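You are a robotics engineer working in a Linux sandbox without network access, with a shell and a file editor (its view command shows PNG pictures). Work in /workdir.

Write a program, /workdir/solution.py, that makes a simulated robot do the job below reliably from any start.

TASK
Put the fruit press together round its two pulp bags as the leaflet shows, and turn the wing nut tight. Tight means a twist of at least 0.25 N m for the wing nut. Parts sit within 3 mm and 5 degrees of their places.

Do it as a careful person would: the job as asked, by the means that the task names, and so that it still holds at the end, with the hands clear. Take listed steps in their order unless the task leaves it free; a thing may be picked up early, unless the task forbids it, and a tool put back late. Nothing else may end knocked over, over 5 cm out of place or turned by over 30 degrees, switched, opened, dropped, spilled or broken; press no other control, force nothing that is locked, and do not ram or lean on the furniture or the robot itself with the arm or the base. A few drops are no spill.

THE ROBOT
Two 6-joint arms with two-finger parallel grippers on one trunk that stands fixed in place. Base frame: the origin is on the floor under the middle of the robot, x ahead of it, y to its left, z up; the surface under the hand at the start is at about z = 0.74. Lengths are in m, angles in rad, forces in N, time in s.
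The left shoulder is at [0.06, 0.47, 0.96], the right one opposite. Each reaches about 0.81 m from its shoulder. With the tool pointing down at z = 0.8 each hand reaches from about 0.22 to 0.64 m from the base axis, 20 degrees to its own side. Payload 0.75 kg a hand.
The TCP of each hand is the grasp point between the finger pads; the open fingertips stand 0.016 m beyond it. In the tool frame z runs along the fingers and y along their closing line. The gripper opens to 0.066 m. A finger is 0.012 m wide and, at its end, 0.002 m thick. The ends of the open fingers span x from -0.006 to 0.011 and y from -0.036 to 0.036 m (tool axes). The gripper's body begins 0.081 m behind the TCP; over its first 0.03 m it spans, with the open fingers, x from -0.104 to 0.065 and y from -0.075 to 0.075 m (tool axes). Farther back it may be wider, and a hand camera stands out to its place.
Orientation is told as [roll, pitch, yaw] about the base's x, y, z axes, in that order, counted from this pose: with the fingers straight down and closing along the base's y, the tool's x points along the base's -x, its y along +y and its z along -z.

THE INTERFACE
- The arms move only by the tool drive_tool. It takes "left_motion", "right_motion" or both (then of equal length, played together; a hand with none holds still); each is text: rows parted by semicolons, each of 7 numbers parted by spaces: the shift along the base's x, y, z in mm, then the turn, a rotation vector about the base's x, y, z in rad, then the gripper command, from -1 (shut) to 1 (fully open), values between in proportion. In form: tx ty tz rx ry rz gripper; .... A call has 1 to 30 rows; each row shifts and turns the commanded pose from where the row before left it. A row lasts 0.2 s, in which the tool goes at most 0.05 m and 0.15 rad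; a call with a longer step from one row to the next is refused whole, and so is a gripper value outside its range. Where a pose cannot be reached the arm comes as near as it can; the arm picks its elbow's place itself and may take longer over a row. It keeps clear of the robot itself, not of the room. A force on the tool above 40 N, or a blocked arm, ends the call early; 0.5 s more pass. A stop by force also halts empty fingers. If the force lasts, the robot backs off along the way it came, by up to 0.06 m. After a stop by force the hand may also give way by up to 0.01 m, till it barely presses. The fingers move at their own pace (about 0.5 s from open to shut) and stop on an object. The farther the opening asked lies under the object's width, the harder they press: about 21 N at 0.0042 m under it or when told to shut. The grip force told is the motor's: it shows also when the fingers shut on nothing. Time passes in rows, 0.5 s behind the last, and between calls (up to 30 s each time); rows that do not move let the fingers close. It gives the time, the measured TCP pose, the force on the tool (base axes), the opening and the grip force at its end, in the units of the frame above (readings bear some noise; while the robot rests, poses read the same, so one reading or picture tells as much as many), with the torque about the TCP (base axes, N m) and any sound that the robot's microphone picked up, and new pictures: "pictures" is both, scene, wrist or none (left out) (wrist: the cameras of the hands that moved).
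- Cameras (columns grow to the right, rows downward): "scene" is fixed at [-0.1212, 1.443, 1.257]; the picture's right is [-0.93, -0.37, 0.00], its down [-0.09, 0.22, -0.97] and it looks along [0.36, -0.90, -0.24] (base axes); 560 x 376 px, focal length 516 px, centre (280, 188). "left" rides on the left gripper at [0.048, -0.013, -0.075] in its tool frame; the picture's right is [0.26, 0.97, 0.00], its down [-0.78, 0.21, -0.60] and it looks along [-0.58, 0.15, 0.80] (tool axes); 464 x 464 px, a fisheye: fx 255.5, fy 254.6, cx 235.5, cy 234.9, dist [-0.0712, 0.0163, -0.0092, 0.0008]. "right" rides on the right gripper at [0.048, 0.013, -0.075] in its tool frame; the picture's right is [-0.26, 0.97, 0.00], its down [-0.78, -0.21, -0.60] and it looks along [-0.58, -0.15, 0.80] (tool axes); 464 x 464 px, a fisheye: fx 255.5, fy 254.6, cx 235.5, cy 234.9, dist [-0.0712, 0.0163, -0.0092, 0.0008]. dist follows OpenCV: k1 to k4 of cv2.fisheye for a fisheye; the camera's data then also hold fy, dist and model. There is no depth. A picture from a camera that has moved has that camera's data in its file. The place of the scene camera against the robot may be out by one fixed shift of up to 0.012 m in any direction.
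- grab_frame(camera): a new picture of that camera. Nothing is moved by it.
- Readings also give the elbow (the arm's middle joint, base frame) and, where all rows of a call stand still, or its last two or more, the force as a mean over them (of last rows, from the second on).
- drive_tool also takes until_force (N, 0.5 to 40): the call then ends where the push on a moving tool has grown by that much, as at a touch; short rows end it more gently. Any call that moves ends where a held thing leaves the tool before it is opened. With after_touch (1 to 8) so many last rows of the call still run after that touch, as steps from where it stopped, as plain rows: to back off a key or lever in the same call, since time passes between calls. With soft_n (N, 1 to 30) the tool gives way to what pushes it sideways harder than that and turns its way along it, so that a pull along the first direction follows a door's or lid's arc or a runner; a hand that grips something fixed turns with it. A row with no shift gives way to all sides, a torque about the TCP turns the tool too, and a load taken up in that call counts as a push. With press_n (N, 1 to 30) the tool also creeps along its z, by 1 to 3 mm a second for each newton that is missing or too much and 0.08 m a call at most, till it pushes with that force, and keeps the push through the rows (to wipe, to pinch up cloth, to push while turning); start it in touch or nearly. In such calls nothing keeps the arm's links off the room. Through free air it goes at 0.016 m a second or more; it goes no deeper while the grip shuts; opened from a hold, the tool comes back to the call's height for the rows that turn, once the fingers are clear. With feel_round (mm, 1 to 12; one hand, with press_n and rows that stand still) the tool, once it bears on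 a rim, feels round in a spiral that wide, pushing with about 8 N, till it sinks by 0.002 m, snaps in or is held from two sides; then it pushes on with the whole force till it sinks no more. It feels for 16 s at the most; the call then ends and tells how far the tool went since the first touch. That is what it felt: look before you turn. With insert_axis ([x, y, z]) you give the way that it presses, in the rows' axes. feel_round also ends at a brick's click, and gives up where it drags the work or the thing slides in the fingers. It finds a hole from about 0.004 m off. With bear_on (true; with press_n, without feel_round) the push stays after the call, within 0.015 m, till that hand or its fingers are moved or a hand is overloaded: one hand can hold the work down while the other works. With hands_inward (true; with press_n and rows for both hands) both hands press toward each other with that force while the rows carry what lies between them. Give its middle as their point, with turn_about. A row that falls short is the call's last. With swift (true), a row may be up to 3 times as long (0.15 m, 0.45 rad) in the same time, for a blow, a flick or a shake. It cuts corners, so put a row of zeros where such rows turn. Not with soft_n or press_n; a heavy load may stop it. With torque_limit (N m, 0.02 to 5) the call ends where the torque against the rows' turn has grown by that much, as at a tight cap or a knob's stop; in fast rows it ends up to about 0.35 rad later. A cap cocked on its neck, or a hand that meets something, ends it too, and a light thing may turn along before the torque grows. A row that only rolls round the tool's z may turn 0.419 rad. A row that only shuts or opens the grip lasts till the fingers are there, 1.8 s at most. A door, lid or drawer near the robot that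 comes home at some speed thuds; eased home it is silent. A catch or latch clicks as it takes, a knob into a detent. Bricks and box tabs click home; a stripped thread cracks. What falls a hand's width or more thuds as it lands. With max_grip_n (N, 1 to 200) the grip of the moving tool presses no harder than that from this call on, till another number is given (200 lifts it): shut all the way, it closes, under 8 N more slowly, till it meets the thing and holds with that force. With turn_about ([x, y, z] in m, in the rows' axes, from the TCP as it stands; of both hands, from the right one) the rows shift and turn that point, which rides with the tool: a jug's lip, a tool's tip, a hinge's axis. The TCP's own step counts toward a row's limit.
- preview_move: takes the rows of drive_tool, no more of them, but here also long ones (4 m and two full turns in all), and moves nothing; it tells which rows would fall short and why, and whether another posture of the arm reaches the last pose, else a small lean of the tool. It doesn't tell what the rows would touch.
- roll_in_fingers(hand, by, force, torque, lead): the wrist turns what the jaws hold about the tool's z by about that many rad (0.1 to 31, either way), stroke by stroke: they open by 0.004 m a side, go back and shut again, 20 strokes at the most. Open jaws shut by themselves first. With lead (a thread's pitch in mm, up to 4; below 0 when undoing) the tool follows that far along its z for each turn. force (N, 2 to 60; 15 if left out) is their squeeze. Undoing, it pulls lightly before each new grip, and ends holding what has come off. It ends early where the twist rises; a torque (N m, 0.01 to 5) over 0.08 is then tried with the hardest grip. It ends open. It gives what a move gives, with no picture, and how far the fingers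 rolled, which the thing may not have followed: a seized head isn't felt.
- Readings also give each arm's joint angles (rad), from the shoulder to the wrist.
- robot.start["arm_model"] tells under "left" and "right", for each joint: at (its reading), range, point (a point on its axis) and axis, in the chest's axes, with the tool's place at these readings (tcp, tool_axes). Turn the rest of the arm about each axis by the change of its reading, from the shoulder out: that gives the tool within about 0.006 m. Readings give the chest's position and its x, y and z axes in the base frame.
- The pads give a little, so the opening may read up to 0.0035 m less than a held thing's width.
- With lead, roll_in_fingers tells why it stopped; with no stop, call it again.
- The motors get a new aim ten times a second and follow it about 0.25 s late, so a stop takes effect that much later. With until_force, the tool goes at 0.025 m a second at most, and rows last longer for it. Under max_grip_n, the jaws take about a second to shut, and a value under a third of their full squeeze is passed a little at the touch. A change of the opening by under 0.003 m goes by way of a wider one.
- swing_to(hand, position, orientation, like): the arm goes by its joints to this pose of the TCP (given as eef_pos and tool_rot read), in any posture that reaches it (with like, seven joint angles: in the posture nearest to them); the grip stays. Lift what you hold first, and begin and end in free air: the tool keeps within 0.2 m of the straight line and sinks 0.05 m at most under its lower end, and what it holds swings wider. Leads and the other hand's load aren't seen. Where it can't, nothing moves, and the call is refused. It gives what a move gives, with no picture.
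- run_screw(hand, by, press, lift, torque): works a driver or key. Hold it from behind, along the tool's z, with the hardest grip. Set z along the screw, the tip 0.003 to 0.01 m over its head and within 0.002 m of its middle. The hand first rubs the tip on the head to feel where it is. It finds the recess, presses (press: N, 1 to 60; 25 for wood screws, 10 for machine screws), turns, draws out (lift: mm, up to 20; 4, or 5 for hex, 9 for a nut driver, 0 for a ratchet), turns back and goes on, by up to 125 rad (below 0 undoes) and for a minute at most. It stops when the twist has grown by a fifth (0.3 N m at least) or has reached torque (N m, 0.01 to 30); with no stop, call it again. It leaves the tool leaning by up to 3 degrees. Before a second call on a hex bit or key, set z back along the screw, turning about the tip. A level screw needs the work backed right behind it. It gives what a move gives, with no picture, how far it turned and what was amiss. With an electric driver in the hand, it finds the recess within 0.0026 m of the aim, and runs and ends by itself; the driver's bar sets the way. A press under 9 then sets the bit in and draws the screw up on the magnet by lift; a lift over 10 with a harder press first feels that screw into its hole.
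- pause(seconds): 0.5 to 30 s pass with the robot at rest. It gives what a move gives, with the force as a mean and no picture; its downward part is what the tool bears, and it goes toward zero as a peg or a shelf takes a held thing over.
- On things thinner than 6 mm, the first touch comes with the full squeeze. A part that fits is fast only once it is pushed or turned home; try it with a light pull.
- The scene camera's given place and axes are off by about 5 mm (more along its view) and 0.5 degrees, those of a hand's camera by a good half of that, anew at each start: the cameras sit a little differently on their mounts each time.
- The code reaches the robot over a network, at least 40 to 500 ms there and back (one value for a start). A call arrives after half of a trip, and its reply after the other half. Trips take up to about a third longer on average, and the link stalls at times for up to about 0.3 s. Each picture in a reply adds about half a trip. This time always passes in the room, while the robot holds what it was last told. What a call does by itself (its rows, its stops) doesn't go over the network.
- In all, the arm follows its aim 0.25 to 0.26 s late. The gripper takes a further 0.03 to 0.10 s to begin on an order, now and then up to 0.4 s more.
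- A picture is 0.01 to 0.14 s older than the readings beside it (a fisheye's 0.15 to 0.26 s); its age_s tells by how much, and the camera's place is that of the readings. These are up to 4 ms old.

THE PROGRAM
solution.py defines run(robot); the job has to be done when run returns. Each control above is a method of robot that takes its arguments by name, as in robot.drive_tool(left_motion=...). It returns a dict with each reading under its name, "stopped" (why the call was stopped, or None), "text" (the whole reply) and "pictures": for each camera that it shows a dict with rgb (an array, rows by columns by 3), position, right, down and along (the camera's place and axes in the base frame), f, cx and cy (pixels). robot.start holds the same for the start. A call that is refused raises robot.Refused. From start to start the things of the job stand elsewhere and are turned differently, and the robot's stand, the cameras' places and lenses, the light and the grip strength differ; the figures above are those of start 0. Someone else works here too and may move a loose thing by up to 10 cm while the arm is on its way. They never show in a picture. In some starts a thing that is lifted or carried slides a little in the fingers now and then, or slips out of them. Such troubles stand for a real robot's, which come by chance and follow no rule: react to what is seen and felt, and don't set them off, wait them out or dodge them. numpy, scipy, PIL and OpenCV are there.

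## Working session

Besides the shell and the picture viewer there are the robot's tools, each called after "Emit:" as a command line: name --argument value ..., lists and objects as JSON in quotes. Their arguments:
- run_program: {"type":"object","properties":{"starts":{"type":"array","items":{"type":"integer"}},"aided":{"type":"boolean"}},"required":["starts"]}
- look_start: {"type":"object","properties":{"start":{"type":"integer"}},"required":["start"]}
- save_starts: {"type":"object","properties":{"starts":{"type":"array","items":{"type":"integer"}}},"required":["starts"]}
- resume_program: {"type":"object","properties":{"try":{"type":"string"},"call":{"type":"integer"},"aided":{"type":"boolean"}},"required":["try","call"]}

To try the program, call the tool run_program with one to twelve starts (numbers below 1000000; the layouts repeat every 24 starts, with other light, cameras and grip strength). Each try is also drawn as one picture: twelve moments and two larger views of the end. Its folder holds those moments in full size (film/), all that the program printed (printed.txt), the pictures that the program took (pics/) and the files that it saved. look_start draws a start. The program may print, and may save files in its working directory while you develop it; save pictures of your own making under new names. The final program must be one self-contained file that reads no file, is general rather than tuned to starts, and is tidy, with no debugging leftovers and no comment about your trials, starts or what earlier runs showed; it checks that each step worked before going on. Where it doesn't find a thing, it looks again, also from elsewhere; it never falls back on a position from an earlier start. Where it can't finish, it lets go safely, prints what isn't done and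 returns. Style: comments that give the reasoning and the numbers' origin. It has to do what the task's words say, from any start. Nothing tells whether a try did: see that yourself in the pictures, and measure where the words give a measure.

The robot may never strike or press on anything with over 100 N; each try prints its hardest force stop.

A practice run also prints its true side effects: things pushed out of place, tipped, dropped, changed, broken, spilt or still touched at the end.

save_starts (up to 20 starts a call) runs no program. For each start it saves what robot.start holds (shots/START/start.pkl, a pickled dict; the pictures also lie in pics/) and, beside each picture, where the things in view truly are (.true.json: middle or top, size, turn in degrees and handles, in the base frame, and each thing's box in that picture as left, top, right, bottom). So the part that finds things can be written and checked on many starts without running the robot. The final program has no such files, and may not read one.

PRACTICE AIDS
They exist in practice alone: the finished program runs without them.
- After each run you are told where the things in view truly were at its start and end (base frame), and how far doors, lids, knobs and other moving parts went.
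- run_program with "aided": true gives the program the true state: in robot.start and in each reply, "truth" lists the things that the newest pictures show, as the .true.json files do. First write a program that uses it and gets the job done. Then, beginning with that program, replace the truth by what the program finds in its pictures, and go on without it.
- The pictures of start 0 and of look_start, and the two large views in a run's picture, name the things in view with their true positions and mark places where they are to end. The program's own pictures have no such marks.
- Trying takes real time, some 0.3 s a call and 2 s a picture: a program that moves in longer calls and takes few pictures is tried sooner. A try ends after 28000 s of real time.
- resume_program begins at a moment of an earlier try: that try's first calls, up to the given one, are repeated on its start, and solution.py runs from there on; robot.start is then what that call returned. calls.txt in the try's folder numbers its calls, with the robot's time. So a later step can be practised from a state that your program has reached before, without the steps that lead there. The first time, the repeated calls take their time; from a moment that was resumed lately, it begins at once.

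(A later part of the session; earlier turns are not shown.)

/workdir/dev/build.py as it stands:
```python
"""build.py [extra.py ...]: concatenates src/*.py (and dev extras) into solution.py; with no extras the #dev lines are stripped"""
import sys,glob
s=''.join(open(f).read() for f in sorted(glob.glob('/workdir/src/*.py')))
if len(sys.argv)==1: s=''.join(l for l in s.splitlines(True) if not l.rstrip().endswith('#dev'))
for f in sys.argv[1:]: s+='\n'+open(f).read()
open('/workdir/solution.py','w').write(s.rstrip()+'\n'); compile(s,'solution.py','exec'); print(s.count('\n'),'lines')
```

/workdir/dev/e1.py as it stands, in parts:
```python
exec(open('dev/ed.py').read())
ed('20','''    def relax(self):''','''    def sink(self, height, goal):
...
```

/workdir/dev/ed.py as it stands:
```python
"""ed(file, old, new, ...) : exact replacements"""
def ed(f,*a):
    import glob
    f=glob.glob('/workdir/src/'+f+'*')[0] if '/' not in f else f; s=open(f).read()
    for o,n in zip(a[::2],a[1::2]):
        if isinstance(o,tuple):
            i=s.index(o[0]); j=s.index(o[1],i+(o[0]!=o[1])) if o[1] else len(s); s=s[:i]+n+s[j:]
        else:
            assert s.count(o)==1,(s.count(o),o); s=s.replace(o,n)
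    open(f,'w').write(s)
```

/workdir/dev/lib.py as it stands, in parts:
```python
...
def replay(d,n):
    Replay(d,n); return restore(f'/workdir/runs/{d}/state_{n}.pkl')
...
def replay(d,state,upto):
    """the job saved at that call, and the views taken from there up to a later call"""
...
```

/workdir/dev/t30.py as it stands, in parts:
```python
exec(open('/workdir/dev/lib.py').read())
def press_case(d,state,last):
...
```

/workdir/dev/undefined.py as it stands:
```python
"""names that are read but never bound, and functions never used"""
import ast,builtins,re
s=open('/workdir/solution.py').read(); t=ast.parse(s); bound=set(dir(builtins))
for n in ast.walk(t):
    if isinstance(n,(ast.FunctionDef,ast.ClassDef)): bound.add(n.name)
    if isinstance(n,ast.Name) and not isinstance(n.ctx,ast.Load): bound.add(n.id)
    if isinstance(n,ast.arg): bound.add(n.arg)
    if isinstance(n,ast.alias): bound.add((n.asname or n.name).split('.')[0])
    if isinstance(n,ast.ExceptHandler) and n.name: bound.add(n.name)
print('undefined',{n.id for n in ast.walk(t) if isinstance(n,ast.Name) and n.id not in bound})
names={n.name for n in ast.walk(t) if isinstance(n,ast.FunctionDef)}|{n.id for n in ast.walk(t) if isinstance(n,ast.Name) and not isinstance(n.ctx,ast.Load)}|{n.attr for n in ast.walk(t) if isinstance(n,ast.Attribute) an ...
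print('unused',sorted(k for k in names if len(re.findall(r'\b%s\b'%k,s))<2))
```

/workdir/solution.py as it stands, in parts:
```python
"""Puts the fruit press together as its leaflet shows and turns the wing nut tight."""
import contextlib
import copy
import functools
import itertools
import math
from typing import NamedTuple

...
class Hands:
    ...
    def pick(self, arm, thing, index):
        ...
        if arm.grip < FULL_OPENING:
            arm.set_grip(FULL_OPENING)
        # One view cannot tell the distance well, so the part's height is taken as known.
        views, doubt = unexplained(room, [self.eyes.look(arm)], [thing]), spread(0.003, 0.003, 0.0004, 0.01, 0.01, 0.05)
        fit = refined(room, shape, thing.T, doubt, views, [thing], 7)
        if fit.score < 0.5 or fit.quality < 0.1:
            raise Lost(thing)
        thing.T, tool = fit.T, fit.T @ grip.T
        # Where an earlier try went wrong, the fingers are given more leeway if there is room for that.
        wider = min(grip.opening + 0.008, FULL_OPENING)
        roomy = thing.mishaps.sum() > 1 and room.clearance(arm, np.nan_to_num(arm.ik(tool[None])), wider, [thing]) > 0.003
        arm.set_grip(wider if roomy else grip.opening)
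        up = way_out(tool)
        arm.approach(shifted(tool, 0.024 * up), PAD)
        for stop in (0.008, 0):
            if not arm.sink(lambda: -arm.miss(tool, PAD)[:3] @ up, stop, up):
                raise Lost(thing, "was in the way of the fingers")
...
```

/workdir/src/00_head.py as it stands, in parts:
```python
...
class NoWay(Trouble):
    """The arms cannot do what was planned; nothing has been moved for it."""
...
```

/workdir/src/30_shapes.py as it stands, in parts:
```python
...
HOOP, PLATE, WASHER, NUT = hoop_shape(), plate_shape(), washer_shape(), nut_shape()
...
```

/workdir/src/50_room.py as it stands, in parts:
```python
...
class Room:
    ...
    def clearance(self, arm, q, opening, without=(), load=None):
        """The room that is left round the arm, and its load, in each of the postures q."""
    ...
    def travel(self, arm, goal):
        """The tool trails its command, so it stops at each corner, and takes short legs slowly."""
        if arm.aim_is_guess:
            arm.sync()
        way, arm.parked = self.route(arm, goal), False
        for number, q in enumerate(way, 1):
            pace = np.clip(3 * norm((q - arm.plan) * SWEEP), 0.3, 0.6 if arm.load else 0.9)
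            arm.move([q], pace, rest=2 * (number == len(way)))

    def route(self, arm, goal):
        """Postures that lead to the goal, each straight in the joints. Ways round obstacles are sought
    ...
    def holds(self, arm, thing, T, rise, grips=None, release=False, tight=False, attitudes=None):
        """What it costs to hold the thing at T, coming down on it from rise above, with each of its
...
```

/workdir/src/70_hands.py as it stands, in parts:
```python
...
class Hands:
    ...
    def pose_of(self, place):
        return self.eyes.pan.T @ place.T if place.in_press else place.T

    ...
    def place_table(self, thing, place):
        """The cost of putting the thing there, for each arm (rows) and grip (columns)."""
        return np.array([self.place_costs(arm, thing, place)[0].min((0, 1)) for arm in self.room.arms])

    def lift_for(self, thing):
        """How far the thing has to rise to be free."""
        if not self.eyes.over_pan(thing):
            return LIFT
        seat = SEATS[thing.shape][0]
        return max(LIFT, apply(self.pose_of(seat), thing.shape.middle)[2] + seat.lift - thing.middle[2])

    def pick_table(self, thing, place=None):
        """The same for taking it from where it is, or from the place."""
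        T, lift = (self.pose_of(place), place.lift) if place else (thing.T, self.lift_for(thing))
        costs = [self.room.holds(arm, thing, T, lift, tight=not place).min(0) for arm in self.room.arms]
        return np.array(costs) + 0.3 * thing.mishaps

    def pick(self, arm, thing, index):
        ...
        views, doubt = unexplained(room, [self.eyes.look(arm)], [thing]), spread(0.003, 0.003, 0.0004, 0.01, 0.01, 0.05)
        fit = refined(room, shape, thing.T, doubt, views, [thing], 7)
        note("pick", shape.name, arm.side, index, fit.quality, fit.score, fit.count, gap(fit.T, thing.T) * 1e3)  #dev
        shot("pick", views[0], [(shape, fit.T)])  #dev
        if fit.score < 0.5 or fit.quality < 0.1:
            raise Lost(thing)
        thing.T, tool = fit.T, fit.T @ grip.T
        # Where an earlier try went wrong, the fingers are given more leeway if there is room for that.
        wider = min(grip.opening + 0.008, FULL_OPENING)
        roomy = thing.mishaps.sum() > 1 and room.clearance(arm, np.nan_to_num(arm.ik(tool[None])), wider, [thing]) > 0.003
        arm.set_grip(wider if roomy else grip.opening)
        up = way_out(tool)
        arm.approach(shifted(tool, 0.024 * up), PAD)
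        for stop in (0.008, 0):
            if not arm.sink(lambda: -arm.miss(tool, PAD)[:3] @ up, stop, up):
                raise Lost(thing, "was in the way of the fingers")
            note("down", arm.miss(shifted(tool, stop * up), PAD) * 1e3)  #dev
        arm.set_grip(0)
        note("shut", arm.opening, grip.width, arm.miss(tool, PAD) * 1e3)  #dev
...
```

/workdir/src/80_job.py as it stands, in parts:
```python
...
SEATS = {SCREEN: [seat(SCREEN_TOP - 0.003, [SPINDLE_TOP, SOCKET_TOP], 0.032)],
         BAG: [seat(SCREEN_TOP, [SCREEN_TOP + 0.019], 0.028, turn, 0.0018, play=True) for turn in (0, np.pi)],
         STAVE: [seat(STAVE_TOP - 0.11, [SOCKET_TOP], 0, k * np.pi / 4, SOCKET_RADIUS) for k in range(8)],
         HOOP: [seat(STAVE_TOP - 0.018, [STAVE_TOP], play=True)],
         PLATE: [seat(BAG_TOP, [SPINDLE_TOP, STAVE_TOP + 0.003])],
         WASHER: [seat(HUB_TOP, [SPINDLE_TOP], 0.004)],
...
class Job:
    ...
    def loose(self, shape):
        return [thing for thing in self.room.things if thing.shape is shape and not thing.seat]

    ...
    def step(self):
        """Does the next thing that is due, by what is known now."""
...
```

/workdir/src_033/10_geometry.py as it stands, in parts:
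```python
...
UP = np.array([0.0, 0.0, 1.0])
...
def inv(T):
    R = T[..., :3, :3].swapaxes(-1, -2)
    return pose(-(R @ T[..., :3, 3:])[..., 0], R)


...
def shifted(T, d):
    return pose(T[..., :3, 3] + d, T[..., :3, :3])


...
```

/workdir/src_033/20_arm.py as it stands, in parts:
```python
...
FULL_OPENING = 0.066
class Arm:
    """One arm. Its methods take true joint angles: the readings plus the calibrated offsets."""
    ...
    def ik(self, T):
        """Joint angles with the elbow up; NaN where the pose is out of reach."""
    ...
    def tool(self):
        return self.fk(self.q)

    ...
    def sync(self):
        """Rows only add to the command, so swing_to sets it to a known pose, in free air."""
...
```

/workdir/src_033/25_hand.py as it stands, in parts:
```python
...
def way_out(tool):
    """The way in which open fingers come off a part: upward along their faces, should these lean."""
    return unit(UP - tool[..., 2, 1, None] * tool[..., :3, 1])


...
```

```bash
cd /workdir; python - <<'E'
exec(open('dev/ed.py').read())
ed('70','''        wider = min(grip.opening + 0.008, FULL_OPENING)
        roomy = thing.mishaps.sum() > 1 and room.clearance(arm, np.nan_to_num(arm.ik(tool[None])), wider, [thing]) > 0.003
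''','''        wider, q = min(grip.opening + 0.008, FULL_OPENING), np.nan_to_num(arm.ik(tool))
        roomy = thing.mishaps.sum() > 1 and room.clearance(arm, q, wider, [thing]) > 0.003
''')
ed('50','''        if arm.aim_is_guess:
            arm.sync()
        way,''','''        if np.isnan(goal).any():
            raise NoWay("the %s arm cannot reach that far" % arm.side)
        if arm.aim_is_guess:
            arm.sync()
        way,''')
E
cat > dev/t32.py <<'E'
exec(open('/workdir/dev/lib.py').read())
d,n,steps=sys.argv[1],int(sys.argv[2]),int(sys.argv[3]); job=replay(d,n)
sg=Arm.set_grip
def set_grip(a,o,**k): print('grip',a.side,round(o,4)); sg(a,o,**k)
Arm.set_grip=set_grip
for k in range(steps):
    try: job.step()
    except Trouble as t: print('TROUBLE',t); break
    except EOFError as e:
        print('EOF',e); break
if len(sys.argv)>4:  # plan the hanging hoop's way without moving
    job=replay(d,n); job.step(); H=job.hands; th=job.loose(HOOP)[0]; place=SEATS[HOOP][0]; c=H.pick_table(th)+H.place_table(th,place); a,i=np.unravel_index(c.argmin(),c.shape); arm=job.room.arms[a]; g=HOOP.grips[i]
    lift=H.lift_for(th); cs=job.room.holds(arm,th,th.T,lift,[g],tight=True)[:,0]; th.T=th.T@HOOP.alike[cs.argmin()]; tool=th.T@g.T; print(c.min(),arm.side,i,lift,tool.round(3))
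    print('route in',len(job.room.route(arm,arm.ik(shifted(tool,lift*way_out(tool))))))
    print('descent room',[round(float(job.room.clearance(arm,arm.ik(shifted(tool,s*way_out(tool))),g.opening,[th]))*1e3,1) for s in np.linspace(0,lift,6)])
    arm.load=th,inv(g.T); arm.opening=arm.grip=.0075; arm.plan=arm.ik(shifted(tool,lift*UP)); arm.read=arm.plan-arm.offset
    print('lifted room',job.room.clearance(arm,arm.plan,.0075,load=arm.load))
    for att in HOOP.alike:
        q=arm.ik(shifted(H.pose_of(place)@att,(place.top+.016)*UP)@g.T)
        try: print('route out',len(job.room.route(arm,q)))
        except Exception as e: print(repr(e))
E
(python dev/t32.py 033_start1039 159 1 | grep -v 'miss\|pan' | cut -c1-140) & python dev/t32.py 033_start1038 663 2 x | grep -v 'miss\| pan ' | cut -c1-140; wait
```

```text
Traceback (most recent call last):
  File "/workdir/dev/t32.py", line 2, in <module>
    d,n,steps=sys.argv[1],int(sys.argv[2]),int(sys.argv[3]); job=replay(d,n)
                                                                 ~~~~~~^^^^^
TypeError: replay() missing 1 required positional argument: 'upto'
Traceback (most recent call last):
  File "/workdir/dev/t32.py", line 2, in <module>
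    d,n,steps=sys.argv[1],int(sys.argv[2]),int(sys.argv[3]); job=replay(d,n)
                                                                 ~~~~~~^^^^^
TypeError: replay() missing 1 required positional argument: 'upto'
```

```bash
cd /workdir; sed -i '2s#.*#def replay(d,n):\n    Replay(d,n); return restore(f"/workdir/runs/{d}/state_{n}.pkl")\nd,n,steps=sys.argv[1],int(sys.argv[2]),int(sys.argv[3]); job=replay(d,n)#' dev/t32.py
(python dev/t32.py 033_start1039 159 1 2>&1 | grep -v 'miss\| pan ' | cut -c1-140) & python dev/t32.py 033_start1038 663 2 x 2>&1| grep -v 'miss\| pan ' | cut -c1-140; wait
```

```text
159 next pulp bag [0.3 7.0] [1.1 inf] 1
159 relay pulp bag inf 4.1
161 pick pulp bag left 75 0.629 0.859 100 [-1.8 -0.9 0.2 0.1 10.0 1.7]
grip left 0.059
164 down [1.0 0.4 0.2 -1.8 2.3 2.3]
166 push 8.1 8.0 (-5.5 0.1 9.0)
TROUBLE the pulp bag was in the way of the fingers
grip right 0.066
675 in press basket hoop 0.753 511 0.138 [51.3 -29.4 -93.4 -1189.6 182.4 -2543.6]
675 next basket hoop [0.366] [0.366] 0
EOF (677, 'drive_tool', 'grab_frame')
grip right 0.066
675 in press basket hoop 0.733 513 0.134 [51.1 -29.6 -93.7 -1192.5 184.3 -2529.9]
/workdir/src/50_room.py:40: RuntimeWarning: invalid value encountered in cast
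  index = np.clip(np.rint((points[..., :2] - MAP_CORNER) / CELL).astype(int), 0, np.array(MAP_SIZE) - 1)
0.3660617869250988 right 24 0.0880677113916043 [[-0.959 -0.13  -0.251  0.49 ]
 [-0.157  0.983  0.094 -0.236]
 [ 0.235  0.129 -0.963  0.862]
 [ 0.     0.     0.     1.   ]]
route in 1
descent room [60.2, 66.3, 72.1, 77.3, 82.9, 91.5]
lifted room 0.024905190056854182
ValueError('cannot convert float NaN to integer')
route out 2
```

```bash
cd /workdir; python - <<'E'
exec(open('dev/ed.py').read())
ed('70','''# Where an earlier try went wrong, the fingers are given more leeway if there is room for that.''','''# After a mishap with this thing, the fingers are given more leeway if there is room for that.''')
ed('00','''"""Puts the fruit press together as its leaflet shows and turns the wing nut tight."""''','''"""Puts the fruit press together as its leaflet shows and turns the wing nut tight.

The leaflet's order is: drain screen, two pulp bags, eight staves, basket hoop, pressing plate,
thrust washer, wing nut. The hands' cameras find the parts by their colours and edges, and
sightings of the pan correct the arms' readings. The pan is pulled to where a hand can work on it
from above. Each part is measured in the fingers before it is lowered, and looked at in its seat
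afterwards. After any setback the robot looks again and goes on from what it then sees."""''')
E
python dev/build.py; python dev/undefined.py; awk 'length>120' solution.py; grep -n "#dev\|note(\|shot(\|open(\|checkpoint\|Rec\b" solution.py; grep -n -i "#.*\(trial\|run \|start [0-9]\|earlier\|tried\|debug\)" solution.py; python -c "
import solution" && echo imports; rm -rf __pycache__ src_034; cp -r src src_034; cp solution.py dev/solution_034.py
```

```text
2323 lines
undefined set()
unused ['__add__']
1140:                    detour[[i, j]] += 0.01 * (np.array([i, j]) > 1)  # a posture that often fails is tried later
1641:        for share in (0.2, 0.1, 0.03):  # edges draw a fit in from a few pixels only, so its neighbours are tried too
imports
```

Emit:
run_program --starts '[1044,1045,1046,1047,1048,1049,1050,1051,1052,1053]'

```text
start 1044: the program ran to its end; ended at 1371 s after 885 calls; force stops 0; side effects: none; picture: runs/034_start1044/film.png
truly, at the start (base frame, m): press pan middle [0.55, 0.02, 0.84], turned -90.0 degrees; drain screen middle [0.361, -0.139, 0.761], turned 4.0 degrees; pulp bag middle [0.497, 0.443, 0.79], turned -139.0 degrees; pulp bag middle [0.727, 0.339, 0.78], turned -127.0 degrees; stave middle [0.639, 0.417, 0.805], turned -90.0 degrees; stave middle [0.639, 0.345, 0.805], turned -90.0 degrees; stave middle [0.639, 0.273, 0.805], turned -90.0 degrees; stave middle [0.639, 0.201, 0.805], turned -90.0 degrees; stave middle [0.574, 0.417, 0.805], turned -90.0 degrees; stave middle [0.574, 0.345, 0.805], turned -90.0 degrees; stave middle [0.574, 0.273, 0.805], turned -90.0 degrees; stave middle [0.574, 0.201, 0.805], turned -90.0 degrees; basket hoop middle [0.589, -0.278, 0.77], turned -14.0 degrees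; pressing plate middle [0.358, -0.389, 0.775], turned -57.0 degrees; thrust washer middle [0.349, -0.027, 0.743], turned 138.0 degrees; wing nut middle [0.42, 0.264, 0.768], turned -155.0 degrees
truly, at the end (base frame, m): press pan middle [0.361, 0.081, 0.84], turned -76.0 degrees; pulp bag middle [0.35, 0.076, 0.828], turned 104.0 degrees; pulp bag middle [0.401, 0.093, 0.828], turned -75.0 degrees; stave middle [0.321, 0.116, 0.84], turned -120.0 degrees; stave middle [0.407, 0.138, 0.84], turned -30.0 degrees; stave middle [0.391, 0.024, 0.84], turned 14.0 degrees; stave middle [0.36, 0.145, 0.84], turned -165.0 degrees; stave middle [0.436, 0.1, 0.84], turned -75.0 degrees; stave middle [0.344, 0.031, 0.84], turned -31.0 degrees; stave middle [0.429, 0.053, 0.84], turned -121.0 degrees; stave middle [0.315, 0.069, 0.84], turned -76.0 degrees; basket hoop middle [0.375, 0.086, 0.897], turned 104.0 degrees; pressing plate middle [0.376, 0.086, 0.893], turned 53.0 degrees; thrust washer middle [0.376, 0.086, 0.921], turned 132.0 degrees; wing nut middle [0.375, 0.085, 0.942], turned 146.0 degrees; muslin middle [0.45, -0.683, 0.759], its own corners [[0.355, -0.723, 0.741], [0.398, -0.65, 0.741], [0.503, -0.659, 0.741], [0.444, -0.754, 0.742]], 23% lying open
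Setback: the thrust washer was missed by the fingers.
The press is together and its wing nut is tight.

start 1045: the program ran to its end; ended at 1864 s after 1087 calls; force stops 0; side effects: none; picture: runs/034_start1045/film.png
truly, at the start (base frame, m): press pan middle [0.434, -0.132, 0.84], turned 84.0 degrees; drain screen middle [0.342, -0.412, 0.761], turned -102.0 degrees; pulp bag middle [0.421, 0.334, 0.78], turned 4.0 degrees; pulp bag middle [0.366, 0.125, 0.79], turned 91.0 degrees; stave middle [0.57, 0.27, 0.805], turned -90.0 degrees; stave middle [0.57, 0.198, 0.805], turned -90.0 degrees; stave middle [0.571, 0.126, 0.805], turned -90.0 degrees; stave middle [0.571, 0.054, 0.805], turned -90.0 degrees; stave middle [0.505, 0.269, 0.805], turned -90.0 degrees; stave middle [0.505, 0.197, 0.805], turned -90.0 degrees; stave middle [0.506, 0.125, 0.805], turned -90.0 degrees; stave middle [0.506, 0.053, 0.805], turned -90.0 degrees; basket hoop middle [0.514, -0.391, 0.77], turned -93.0 degrees; pressing plate middle [0.324, -0.593, 0.771], turned -92.0 degrees; thrust washer middle [0.302, 0.229, 0.753], turned 107.0 degrees; wing nut middle [0.672, 0.255, 0.758], turned -142.0 degrees
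truly, at the end (base frame, m): press pan middle [0.429, -0.128, 0.84], turned 80.0 degrees; pulp bag middle [0.439, -0.132, 0.828], turned -99.0 degrees; pulp bag middle [0.387, -0.121, 0.828], turned 81.0 degrees; stave middle [0.449, -0.176, 0.84], turned -145.0 degrees; stave middle [0.465, -0.09, 0.84], turned -55.0 degrees; stave middle [0.352, -0.114, 0.84], turned -100.0 degrees; stave middle [0.378, -0.074, 0.84], turned -145.0 degrees; stave middle [0.475, -0.136, 0.84], turned -100.0 degrees; stave middle [0.362, -0.161, 0.84], turned -55.0 degrees; stave middle [0.402, -0.186, 0.84], turned 170.0 degrees; stave middle [0.425, -0.064, 0.84], turned -10.0 degrees; basket hoop middle [0.414, -0.126, 0.897], turned -101.0 degrees; pressing plate middle [0.414, -0.125, 0.893], turned -4.0 degrees; thrust washer middle [0.414, -0.125, 0.921], turned -71.0 degrees; wing nut middle [0.414, -0.125, 0.942], turned 115.0 degrees; muslin middle [0.4, -0.833, 0.759], its own corners [[0.305, -0.873, 0.741], [0.348, -0.8, 0.741], [0.453, -0.809, 0.741], [0.394, -0.904, 0.742]], 23% lying open
The press is together and its wing nut is tight.

start 1046: the program ran to its end; ended at 1717 s after 877 calls; force stops 0; side effects: none; picture: runs/034_start1046/film.png
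truly, at the start (base frame, m): press pan middle [0.543, 0.03, 0.84], turned -90.0 degrees; drain screen middle [0.407, -0.236, 0.761], turned 86.0 degrees; pulp bag middle [0.497, 0.481, 0.786], turned -76.0 degrees; pulp bag middle [0.471, 0.24, 0.79], turned 150.0 degrees; stave middle [0.632, 0.423, 0.805], turned -87.0 degrees; stave middle [0.635, 0.351, 0.805], turned -87.0 degrees; stave middle [0.638, 0.279, 0.805], turned -87.0 degrees; stave middle [0.642, 0.207, 0.805], turned -87.0 degrees; stave middle [0.567, 0.42, 0.805], turned -87.0 degrees; stave middle [0.57, 0.348, 0.805], turned -87.0 degrees; stave middle [0.574, 0.276, 0.805], turned -87.0 degrees; stave middle [0.577, 0.204, 0.805], turned -87.0 degrees; basket hoop middle [0.6, -0.307, 0.77], turned 59.0 degrees; pressing plate middle [0.371, -0.414, 0.774], turned 40.0 degrees; thrust washer middle [0.337, 0.101, 0.743], turned -52.0 degrees; wing nut middle [0.328, 0.348, 0.762], turned 78.0 degrees
truly, at the end (base frame, m): press pan middle [0.36, 0.077, 0.84], turned -80.0 degrees; stave middle [0.325, 0.115, 0.84], turned -125.0 degrees; stave middle [0.365, 0.141, 0.84], turned -170.0 degrees; stave middle [0.386, 0.018, 0.84], turned 10.0 degrees; stave middle [0.314, 0.069, 0.84], turned -80.0 degrees; stave middle [0.411, 0.13, 0.84], turned -35.0 degrees; stave middle [0.34, 0.029, 0.84], turned -35.0 degrees; stave middle [0.427, 0.043, 0.84], turned -126.0 degrees; stave middle [0.437, 0.09, 0.84], turned -80.0 degrees; basket hoop middle [0.376, 0.081, 0.897], turned 100.0 degrees; pressing plate middle [0.377, 0.08, 0.893], turned 156.0 degrees; thrust washer middle [0.376, 0.08, 0.921], turned -54.0 degrees; wing nut middle [0.376, 0.079, 0.942], turned 57.0 degrees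; muslin middle [0.45, -0.683, 0.759], its own corners [[0.355, -0.723, 0.741], [0.398, -0.65, 0.741], [0.503, -0.659, 0.741], [0.444, -0.754, 0.742]], 23% lying open
Setback: the pulp bag slipped out of the fingers.
The press is together and its wing nut is tight.

start 1047: the program ran to its end; ended at 1457 s after 874 calls; force stops 0; side effects: none; picture: runs/034_start1047/film.png
truly, at the start (base frame, m): press pan middle [0.525, 0.017, 0.84], turned 83.0 degrees; drain screen middle [0.411, -0.225, 0.761], turned 83.0 degrees; pulp bag middle [0.48, 0.528, 0.765], turned 165.0 degrees; pulp bag middle [0.526, 0.237, 0.79], turned -91.0 degrees; stave middle [0.64, 0.418, 0.805], turned -90.0 degrees; stave middle [0.64, 0.346, 0.805], turned -90.0 degrees; stave middle [0.64, 0.274, 0.805], turned -90.0 degrees; stave middle [0.64, 0.202, 0.805], turned -90.0 degrees; stave middle [0.575, 0.418, 0.805], turned -90.0 degrees; stave middle [0.575, 0.346, 0.805], turned -90.0 degrees; stave middle [0.575, 0.274, 0.805], turned -90.0 degrees; stave middle [0.575, 0.202, 0.805], turned -90.0 degrees; basket hoop middle [0.574, -0.277, 0.77], turned -97.0 degrees; pressing plate middle [0.372, -0.363, 0.775], turned 52.0 degrees; thrust washer middle [0.325, 0.419, 0.743], turned 16.0 degrees; wing nut middle [0.394, 0.315, 0.768], turned 29.0 degrees
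truly, at the end (base frame, m): press pan middle [0.43, 0.069, 0.84], turned 80.0 degrees; pulp bag middle [0.44, 0.069, 0.828], turned -101.0 degrees; pulp bag middle [0.388, 0.078, 0.828], turned 80.0 degrees; stave middle [0.364, 0.036, 0.84], turned -55.0 degrees; stave middle [0.426, 0.133, 0.84], turned -10.0 degrees; stave middle [0.451, 0.021, 0.84], turned -145.0 degrees; stave middle [0.404, 0.01, 0.84], turned -10.0 degrees; stave middle [0.466, 0.107, 0.84], turned -55.0 degrees; stave middle [0.476, 0.061, 0.84], turned -100.0 degrees; stave middle [0.38, 0.123, 0.84], turned -145.0 degrees; stave middle [0.354, 0.082, 0.84], turned -100.0 degrees; basket hoop middle [0.416, 0.071, 0.897], turned -100.0 degrees; pressing plate middle [0.415, 0.073, 0.893], turned 169.0 degrees; thrust washer middle [0.415, 0.073, 0.921], turned -22.0 degrees; wing nut middle [0.415, 0.072, 0.942], turned -49.0 degrees; muslin middle [0.45, -0.683, 0.759], its own corners [[0.355, -0.723, 0.741], [0.398, -0.65, 0.741], [0.503, -0.659, 0.741], [0.444, -0.754, 0.742]], 23% lying open
Setback: no room to put the pulp bag down.
The press is together and its wing nut is tight.

start 1048: the program ran to its end; ended at 1637 s after 990 calls; force stops 0; side effects: none; picture: runs/034_start1048/film.png
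truly, at the start (base frame, m): press pan middle [0.499, -0.016, 0.84], turned -90.0 degrees; drain screen middle [0.335, -0.354, 0.761], turned -39.0 degrees; pulp bag middle [0.466, 0.298, 0.79], turned -71.0 degrees; pulp bag middle [0.326, -0.034, 0.78], turned -96.0 degrees; stave middle [0.59, 0.368, 0.805], turned -90.0 degrees; stave middle [0.59, 0.296, 0.805], turned -90.0 degrees; stave middle [0.59, 0.224, 0.805], turned -90.0 degrees; stave middle [0.59, 0.152, 0.805], turned -90.0 degrees; stave middle [0.525, 0.368, 0.805], turned -90.0 degrees; stave middle [0.525, 0.296, 0.805], turned -90.0 degrees; stave middle [0.525, 0.224, 0.805], turned -90.0 degrees; stave middle [0.525, 0.152, 0.805], turned -90.0 degrees; basket hoop middle [0.529, -0.359, 0.77], turned -4.0 degrees; pressing plate middle [0.345, -0.537, 0.772], turned -47.0 degrees; thrust washer middle [0.287, -0.133, 0.743], turned -81.0 degrees; wing nut middle [0.52, 0.429, 0.758], turned -1.0 degrees
truly, at the end (base frame, m): press pan middle [0.352, -0.063, 0.84], turned -97.0 degrees; pulp bag middle [0.343, -0.058, 0.828], turned 82.0 degrees; stave middle [0.306, -0.057, 0.84], turned -96.0 degrees; stave middle [0.319, -0.103, 0.84], turned -52.0 degrees; stave middle [0.417, -0.026, 0.84], turned -51.0 degrees; stave middle [0.429, -0.072, 0.84], turned -97.0 degrees; stave middle [0.36, -0.126, 0.84], turned 173.0 degrees; stave middle [0.329, -0.016, 0.84], turned -142.0 degrees; stave middle [0.406, -0.114, 0.84], turned -141.0 degrees; stave middle [0.375, -0.002, 0.84], turned -7.0 degrees; basket hoop middle [0.367, -0.064, 0.897], turned 84.0 degrees; pressing plate middle [0.368, -0.063, 0.893], turned 52.0 degrees; thrust washer middle [0.368, -0.063, 0.921], turned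 -112.0 degrees; wing nut middle [0.368, -0.064, 0.942], turned -108.0 degrees; muslin middle [0.4, -0.733, 0.759], its own corners [[0.305, -0.773, 0.741], [0.348, -0.7, 0.741], [0.454, -0.708, 0.741], [0.394, -0.804, 0.742]], 23% lying open
The press is together and its wing nut is tight.

start 1049: the program ran to its end; ended at 1076 s after 613 calls; force stops 0; side effects: none; picture: runs/034_start1049/film.png
truly, at the start (base frame, m): press pan middle [0.505, -0.022, 0.84], turned -87.0 degrees; drain screen middle [0.374, -0.286, 0.761], turned 73.0 degrees; pulp bag middle [0.467, 0.441, 0.78], turned 175.0 degrees; pulp bag middle [0.391, 0.26, 0.79], turned 91.0 degrees; stave middle [0.59, 0.368, 0.805], turned -90.0 degrees; stave middle [0.59, 0.296, 0.805], turned -90.0 degrees; stave middle [0.59, 0.224, 0.805], turned -90.0 degrees; stave middle [0.59, 0.152, 0.805], turned -90.0 degrees; stave middle [0.525, 0.368, 0.805], turned -90.0 degrees; stave middle [0.525, 0.296, 0.805], turned -90.0 degrees; stave middle [0.525, 0.224, 0.805], turned -90.0 degrees; stave middle [0.525, 0.152, 0.805], turned -90.0 degrees; basket hoop middle [0.579, -0.378, 0.77], turned -41.0 degrees; pressing plate middle [0.336, -0.438, 0.775], turned 153.0 degrees; thrust washer middle [0.404, 0.363, 0.753], turned -147.0 degrees; wing nut middle [0.301, 0.093, 0.758], turned 34.0 degrees
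truly, at the end (base frame, m): press pan middle [0.346, -0.067, 0.84], turned -97.0 degrees; pulp bag middle [0.334, -0.066, 0.828], turned 82.0 degrees; stave middle [0.369, -0.007, 0.84], turned -7.0 degrees; stave middle [0.323, -0.019, 0.84], turned -142.0 degrees; stave middle [0.411, -0.031, 0.84], turned -52.0 degrees; stave middle [0.353, -0.13, 0.84], turned -7.0 degrees; stave middle [0.423, -0.077, 0.84], turned -97.0 degrees; stave middle [0.312, -0.107, 0.84], turned -52.0 degrees; stave middle [0.299, -0.061, 0.84], turned -98.0 degrees; basket hoop middle [0.361, -0.066, 0.898], turned 83.0 degrees; pressing plate middle [0.361, -0.068, 0.893], turned -163.0 degrees; thrust washer middle [0.362, -0.069, 0.921], turned -143.0 degrees; wing nut middle [0.299, 0.033, 0.758], turned 30.0 degrees; muslin middle [0.4, -0.733, 0.759], its own corners [[0.305, -0.773, 0.741], [0.348, -0.7, 0.741], [0.454, -0.708, 0.741], [0.394, -0.804, 0.742]], 23% lying open
Setback: the wing nut is not where it was.
Setback: the wing nut cannot be gripped as it seems to lie.
Setback: the wing nut cannot be gripped as it seems to lie.
Setback: the wing nut cannot be gripped as it seems to lie.
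Setback: no hand can take the wing nut to its place.
Setback: no hand can take the wing nut to its place.
Setback: no hand can take the wing nut to its place.
Setback: no hand can take the wing nut to its place.
Setback: no hand can take the wing nut to its place.
Setback: no hand can take the wing nut to its place.
Setback: no hand can take the wing nut to its place.
Not done: not in place: wing nut (1); the wing nut is not tight.

start 1050: the program ran to its end; ended at 1489 s after 940 calls; force stops 0; side effects: none; picture: runs/034_start1050/film.png
truly, at the start (base frame, m): press pan middle [0.48, -0.027, 0.84], turned -98.0 degrees; drain screen middle [0.35, -0.256, 0.761], turned -163.0 degrees; pulp bag middle [0.417, 0.184, 0.79], turned 80.0 degrees; pulp bag middle [0.526, 0.442, 0.78], turned -170.0 degrees; stave middle [0.59, 0.368, 0.805], turned -90.0 degrees; stave middle [0.59, 0.296, 0.805], turned -90.0 degrees; stave middle [0.59, 0.224, 0.805], turned -90.0 degrees; stave middle [0.59, 0.152, 0.805], turned -90.0 degrees; stave middle [0.525, 0.368, 0.805], turned -90.0 degrees; stave middle [0.525, 0.296, 0.805], turned -90.0 degrees; stave middle [0.525, 0.224, 0.805], turned -90.0 degrees; stave middle [0.525, 0.152, 0.805], turned -90.0 degrees; basket hoop middle [0.554, -0.391, 0.77], turned 142.0 degrees; pressing plate middle [0.342, -0.466, 0.774], turned 59.0 degrees; thrust washer middle [0.314, 0.215, 0.753], turned -77.0 degrees; wing nut middle [0.301, 0.323, 0.768], turned 112.0 degrees
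truly, at the end (base frame, m): press pan middle [0.352, -0.058, 0.84], turned -104.0 degrees; pulp bag middle [0.393, -0.067, 0.828], turned -105.0 degrees; pulp bag middle [0.341, -0.056, 0.828], turned 76.0 degrees; stave middle [0.428, -0.077, 0.84], turned -104.0 degrees; stave middle [0.307, -0.047, 0.84], turned -104.0 degrees; stave middle [0.314, -0.094, 0.84], turned -59.0 degrees; stave middle [0.399, -0.115, 0.84], turned 31.0 degrees; stave middle [0.352, -0.122, 0.84], turned -14.0 degrees; stave middle [0.421, -0.03, 0.84], turned -59.0 degrees; stave middle [0.383, -0.002, 0.84], turned -14.0 degrees; stave middle [0.335, -0.009, 0.84], turned 31.0 degrees; basket hoop middle [0.367, -0.061, 0.897], turned -104.0 degrees; pressing plate middle [0.368, -0.062, 0.893], turned 142.0 degrees; thrust washer middle [0.368, -0.062, 0.921], turned -43.0 degrees; wing nut middle [0.367, -0.062, 0.942], turned 60.0 degrees; muslin middle [0.4, -0.733, 0.759], its own corners [[0.305, -0.773, 0.741], [0.348, -0.7, 0.741], [0.454, -0.708, 0.741], [0.394, -0.804, 0.742]], 23% lying open
Setback: the pulp bag is not where it was.
The press is together and its wing nut is tight.

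start 1051: the program ran to its end; ended at 1492 s after 868 calls; force stops 0; side effects: none; picture: runs/034_start1051/film.png
truly, at the start (base frame, m): press pan middle [0.561, 0.025, 0.84], turned -91.0 degrees; drain screen middle [0.415, -0.25, 0.761], turned -114.0 degrees; pulp bag middle [0.489, 0.448, 0.79], turned 7.0 degrees; pulp bag middle [0.381, -0.016, 0.78], turned -99.0 degrees; stave middle [0.64, 0.418, 0.805], turned -90.0 degrees; stave middle [0.64, 0.346, 0.805], turned -90.0 degrees; stave middle [0.64, 0.274, 0.805], turned -90.0 degrees; stave middle [0.64, 0.202, 0.805], turned -90.0 degrees; stave middle [0.575, 0.418, 0.805], turned -90.0 degrees; stave middle [0.575, 0.346, 0.805], turned -90.0 degrees; stave middle [0.575, 0.274, 0.805], turned -90.0 degrees; stave middle [0.575, 0.202, 0.805], turned -90.0 degrees; basket hoop middle [0.592, -0.329, 0.77], turned 0.0 degrees; pressing plate middle [0.348, -0.396, 0.775], turned -76.0 degrees; thrust washer middle [0.37, 0.181, 0.753], turned 116.0 degrees; wing nut middle [0.372, 0.444, 0.768], turned -88.0 degrees
truly, at the end (base frame, m): press pan middle [0.362, 0.07, 0.84], turned -73.0 degrees; pulp bag middle [0.403, 0.082, 0.828], turned -73.0 degrees; pulp bag middle [0.35, 0.067, 0.828], turned 108.0 degrees; stave middle [0.405, 0.13, 0.84], turned -27.0 degrees; stave middle [0.395, 0.016, 0.84], turned 17.0 degrees; stave middle [0.357, 0.134, 0.84], turned -163.0 degrees; stave middle [0.321, 0.103, 0.84], turned -118.0 degrees; stave middle [0.347, 0.02, 0.84], turned -28.0 degrees; stave middle [0.317, 0.056, 0.84], turned -73.0 degrees; stave middle [0.436, 0.093, 0.84], turned -72.0 degrees; stave middle [0.432, 0.046, 0.84], turned -118.0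 degrees; basket hoop middle [0.377, 0.076, 0.897], turned 108.0 degrees; pressing plate middle [0.376, 0.076, 0.893], turned -101.0 degrees; thrust washer middle [0.376, 0.076, 0.921], turned 111.0 degrees; wing nut middle [0.376, 0.075, 0.942], turned -169.0 degrees; muslin middle [0.45, -0.683, 0.759], its own corners [[0.355, -0.723, 0.741], [0.398, -0.65, 0.741], [0.503, -0.658, 0.741], [0.444, -0.754, 0.742]], 23% lying open
The press is together and its wing nut is tight.

start 1052: the program ran to its end; ended at 1450 s after 939 calls; force stops 0; side effects: none; picture: runs/034_start1052/film.png
truly, at the start (base frame, m): press pan middle [0.49, -0.036, 0.84], turned -86.0 degrees; drain screen middle [0.348, -0.28, 0.761], turned -137.0 degrees; pulp bag middle [0.434, 0.34, 0.79], turned -92.0 degrees; pulp bag middle [0.429, 0.196, 0.79], turned -92.0 degrees; stave middle [0.588, 0.37, 0.805], turned -92.0 degrees; stave middle [0.585, 0.298, 0.805], turned -92.0 degrees; stave middle [0.582, 0.226, 0.805], turned -92.0 degrees; stave middle [0.58, 0.154, 0.805], turned -92.0 degrees; stave middle [0.523, 0.373, 0.805], turned -92.0 degrees; stave middle [0.52, 0.301, 0.805], turned -92.0 degrees; stave middle [0.517, 0.229, 0.805], turned -92.0 degrees; stave middle [0.515, 0.157, 0.805], turned -92.0 degrees; basket hoop middle [0.608, -0.39, 0.77], turned -162.0 degrees; pressing plate middle [0.376, -0.464, 0.775], turned -113.0 degrees; thrust washer middle [0.309, 0.228, 0.753], turned -33.0 degrees; wing nut middle [0.33, 0.399, 0.768], turned 36.0 degrees
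truly, at the end (base frame, m): press pan middle [0.339, -0.077, 0.84], turned -98.0 degrees; pulp bag middle [0.328, -0.075, 0.828], turned 82.0 degrees; stave middle [0.363, -0.017, 0.84], turned -8.0 degrees; stave middle [0.305, -0.117, 0.84], turned -53.0 degrees; stave middle [0.405, -0.041, 0.84], turned -53.0 degrees; stave middle [0.416, -0.088, 0.84], turned -98.0 degrees; stave middle [0.346, -0.14, 0.84], turned 172.0 degrees; stave middle [0.293, -0.07, 0.84], turned -98.0 degrees; stave middle [0.392, -0.128, 0.84], turned -143.0 degrees; stave middle [0.317, -0.029, 0.84], turned -143.0 degrees; basket hoop middle [0.354, -0.078, 0.897], turned -98.0 degrees; pressing plate middle [0.355, -0.078, 0.893], turned -56.0 degrees; thrust washer middle [0.356, -0.078, 0.921], turned -8.0 degrees; wing nut middle [0.354, -0.079, 0.942], turned -59.0 degrees; muslin middle [0.4, -0.733, 0.759], its own corners [[0.305, -0.773, 0.741], [0.348, -0.7, 0.741], [0.453, -0.709, 0.741], [0.394, -0.804, 0.742]], 23% lying open
The press is together and its wing nut is tight.

start 1053: the program ran to its end; ended at 2030 s after 1200 calls; force stops 0; side effects: none; picture: runs/034_start1053/film.png
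truly, at the start (base frame, m): press pan middle [0.439, -0.131, 0.84], turned 86.0 degrees; drain screen middle [0.283, -0.386, 0.761], turned 160.0 degrees; pulp bag middle [0.599, 0.337, 0.78], turned -173.0 degrees; pulp bag middle [0.618, 0.202, 0.78], turned 169.0 degrees; stave middle [0.534, 0.267, 0.805], turned -93.0 degrees; stave middle [0.53, 0.195, 0.805], turned -93.0 degrees; stave middle [0.527, 0.123, 0.805], turned -93.0 degrees; stave middle [0.523, 0.051, 0.805], turned -93.0 degrees; stave middle [0.469, 0.27, 0.805], turned -93.0 degrees; stave middle [0.466, 0.198, 0.805], turned -93.0 degrees; stave middle [0.462, 0.126, 0.805], turned -93.0 degrees; stave middle [0.458, 0.055, 0.805], turned -93.0 degrees; basket hoop middle [0.514, -0.484, 0.77], turned 56.0 degrees; pressing plate middle [0.332, -0.633, 0.771], turned -45.0 degrees; thrust washer middle [0.35, 0.119, 0.753], turned 30.0 degrees; wing nut middle [0.331, 0.277, 0.768], turned 112.0 degrees
truly, at the end (base frame, m): press pan middle [0.427, -0.126, 0.84], turned 86.0 degrees; pulp bag middle [0.387, -0.121, 0.828], turned 88.0 degrees; stave middle [0.35, -0.121, 0.84], turned -94.0 degrees; stave middle [0.416, -0.063, 0.84], turned -4.0 degrees; stave middle [0.366, -0.166, 0.84], turned -49.0 degrees; stave middle [0.408, -0.187, 0.84], turned 176.0 degrees; stave middle [0.453, -0.172, 0.84], turned -139.0 degrees; basket hoop middle [0.413, -0.124, 0.897], turned 87.0 degrees; pressing plate middle [0.413, -0.125, 0.893], turned 49.0 degrees; thrust washer middle [0.413, -0.126, 0.921], turned -122.0 degrees; wing nut middle [0.412, -0.125, 0.942], turned -7.0 degrees; muslin middle [0.35, -0.833, 0.759], its own corners [[0.255, -0.873, 0.741], [0.298, -0.8, 0.741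], [0.403, -0.809, 0.741], [0.344, -0.904, 0.742]], 23% lying open
Setback: the stave is not where it was.
The press is together and its wing nut is tight.
```

```bash
cd /workdir && cmp solution.py dev/solution_034.py && echo same; wc -l solution.py; ls runs/034_start1049; tail -n 30 runs/034_start1049/printed.txt
```

```text
same
2323 solution.py
calls.txt
film
film.png
pics
printed.txt
solution.py
Setback: the wing nut is not where it was.
Setback: the wing nut cannot be gripped as it seems to lie.
Setback: the wing nut cannot be gripped as it seems to lie.
Setback: the wing nut cannot be gripped as it seems to lie.
Setback: no hand can take the wing nut to its place.
Setback: no hand can take the wing nut to its place.
Setback: no hand can take the wing nut to its place.
Setback: no hand can take the wing nut to its place.
Setback: no hand can take the wing nut to its place.
Setback: no hand can take the wing nut to its place.
Setback: no hand can take the wing nut to its place.
Not done: not in place: wing nut (1); the wing nut is not tight.
```

View /workdir/runs/034_start1049/film.png

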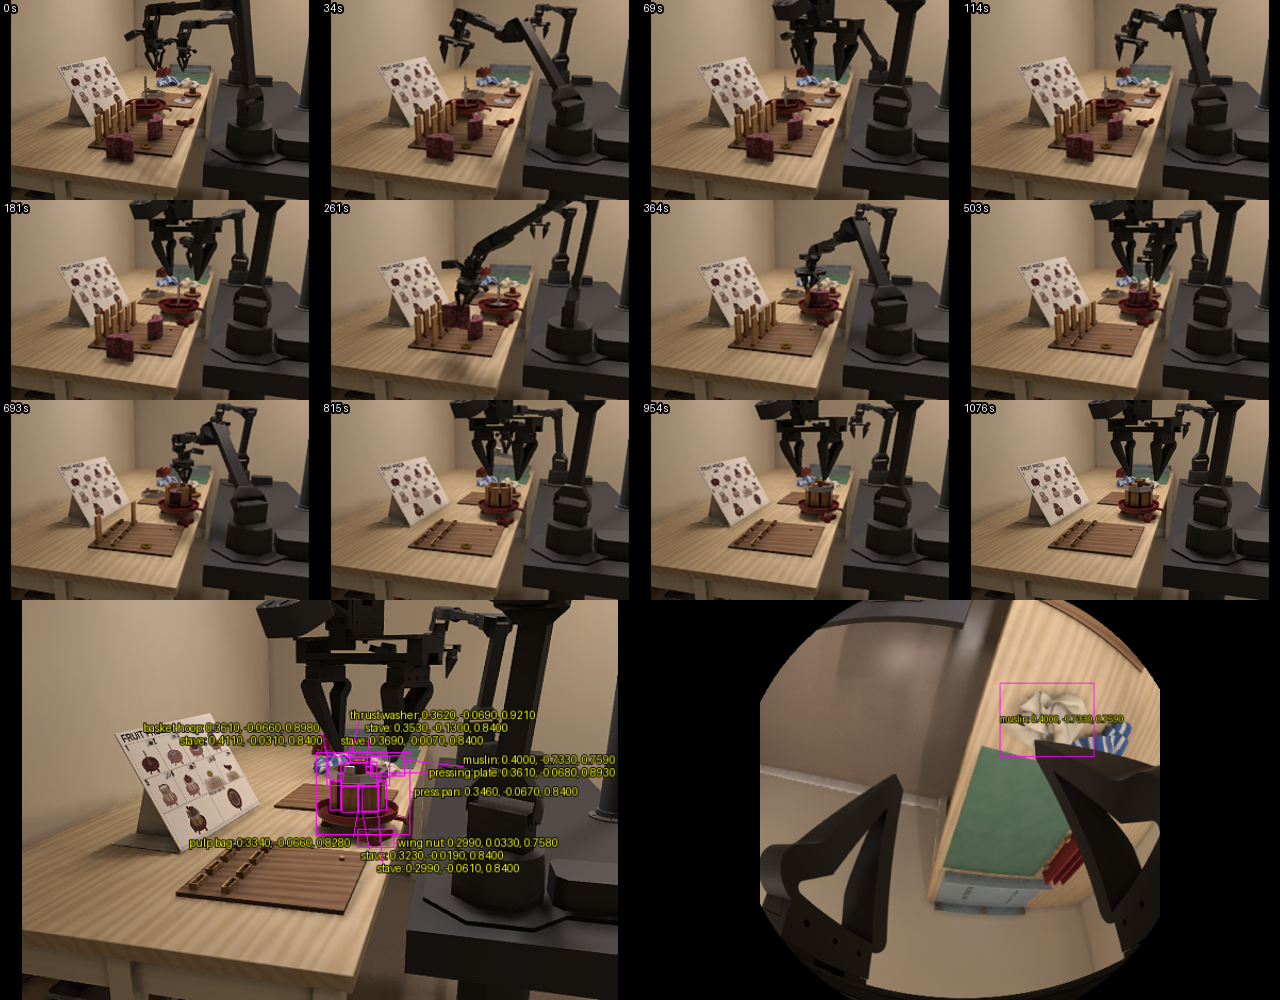

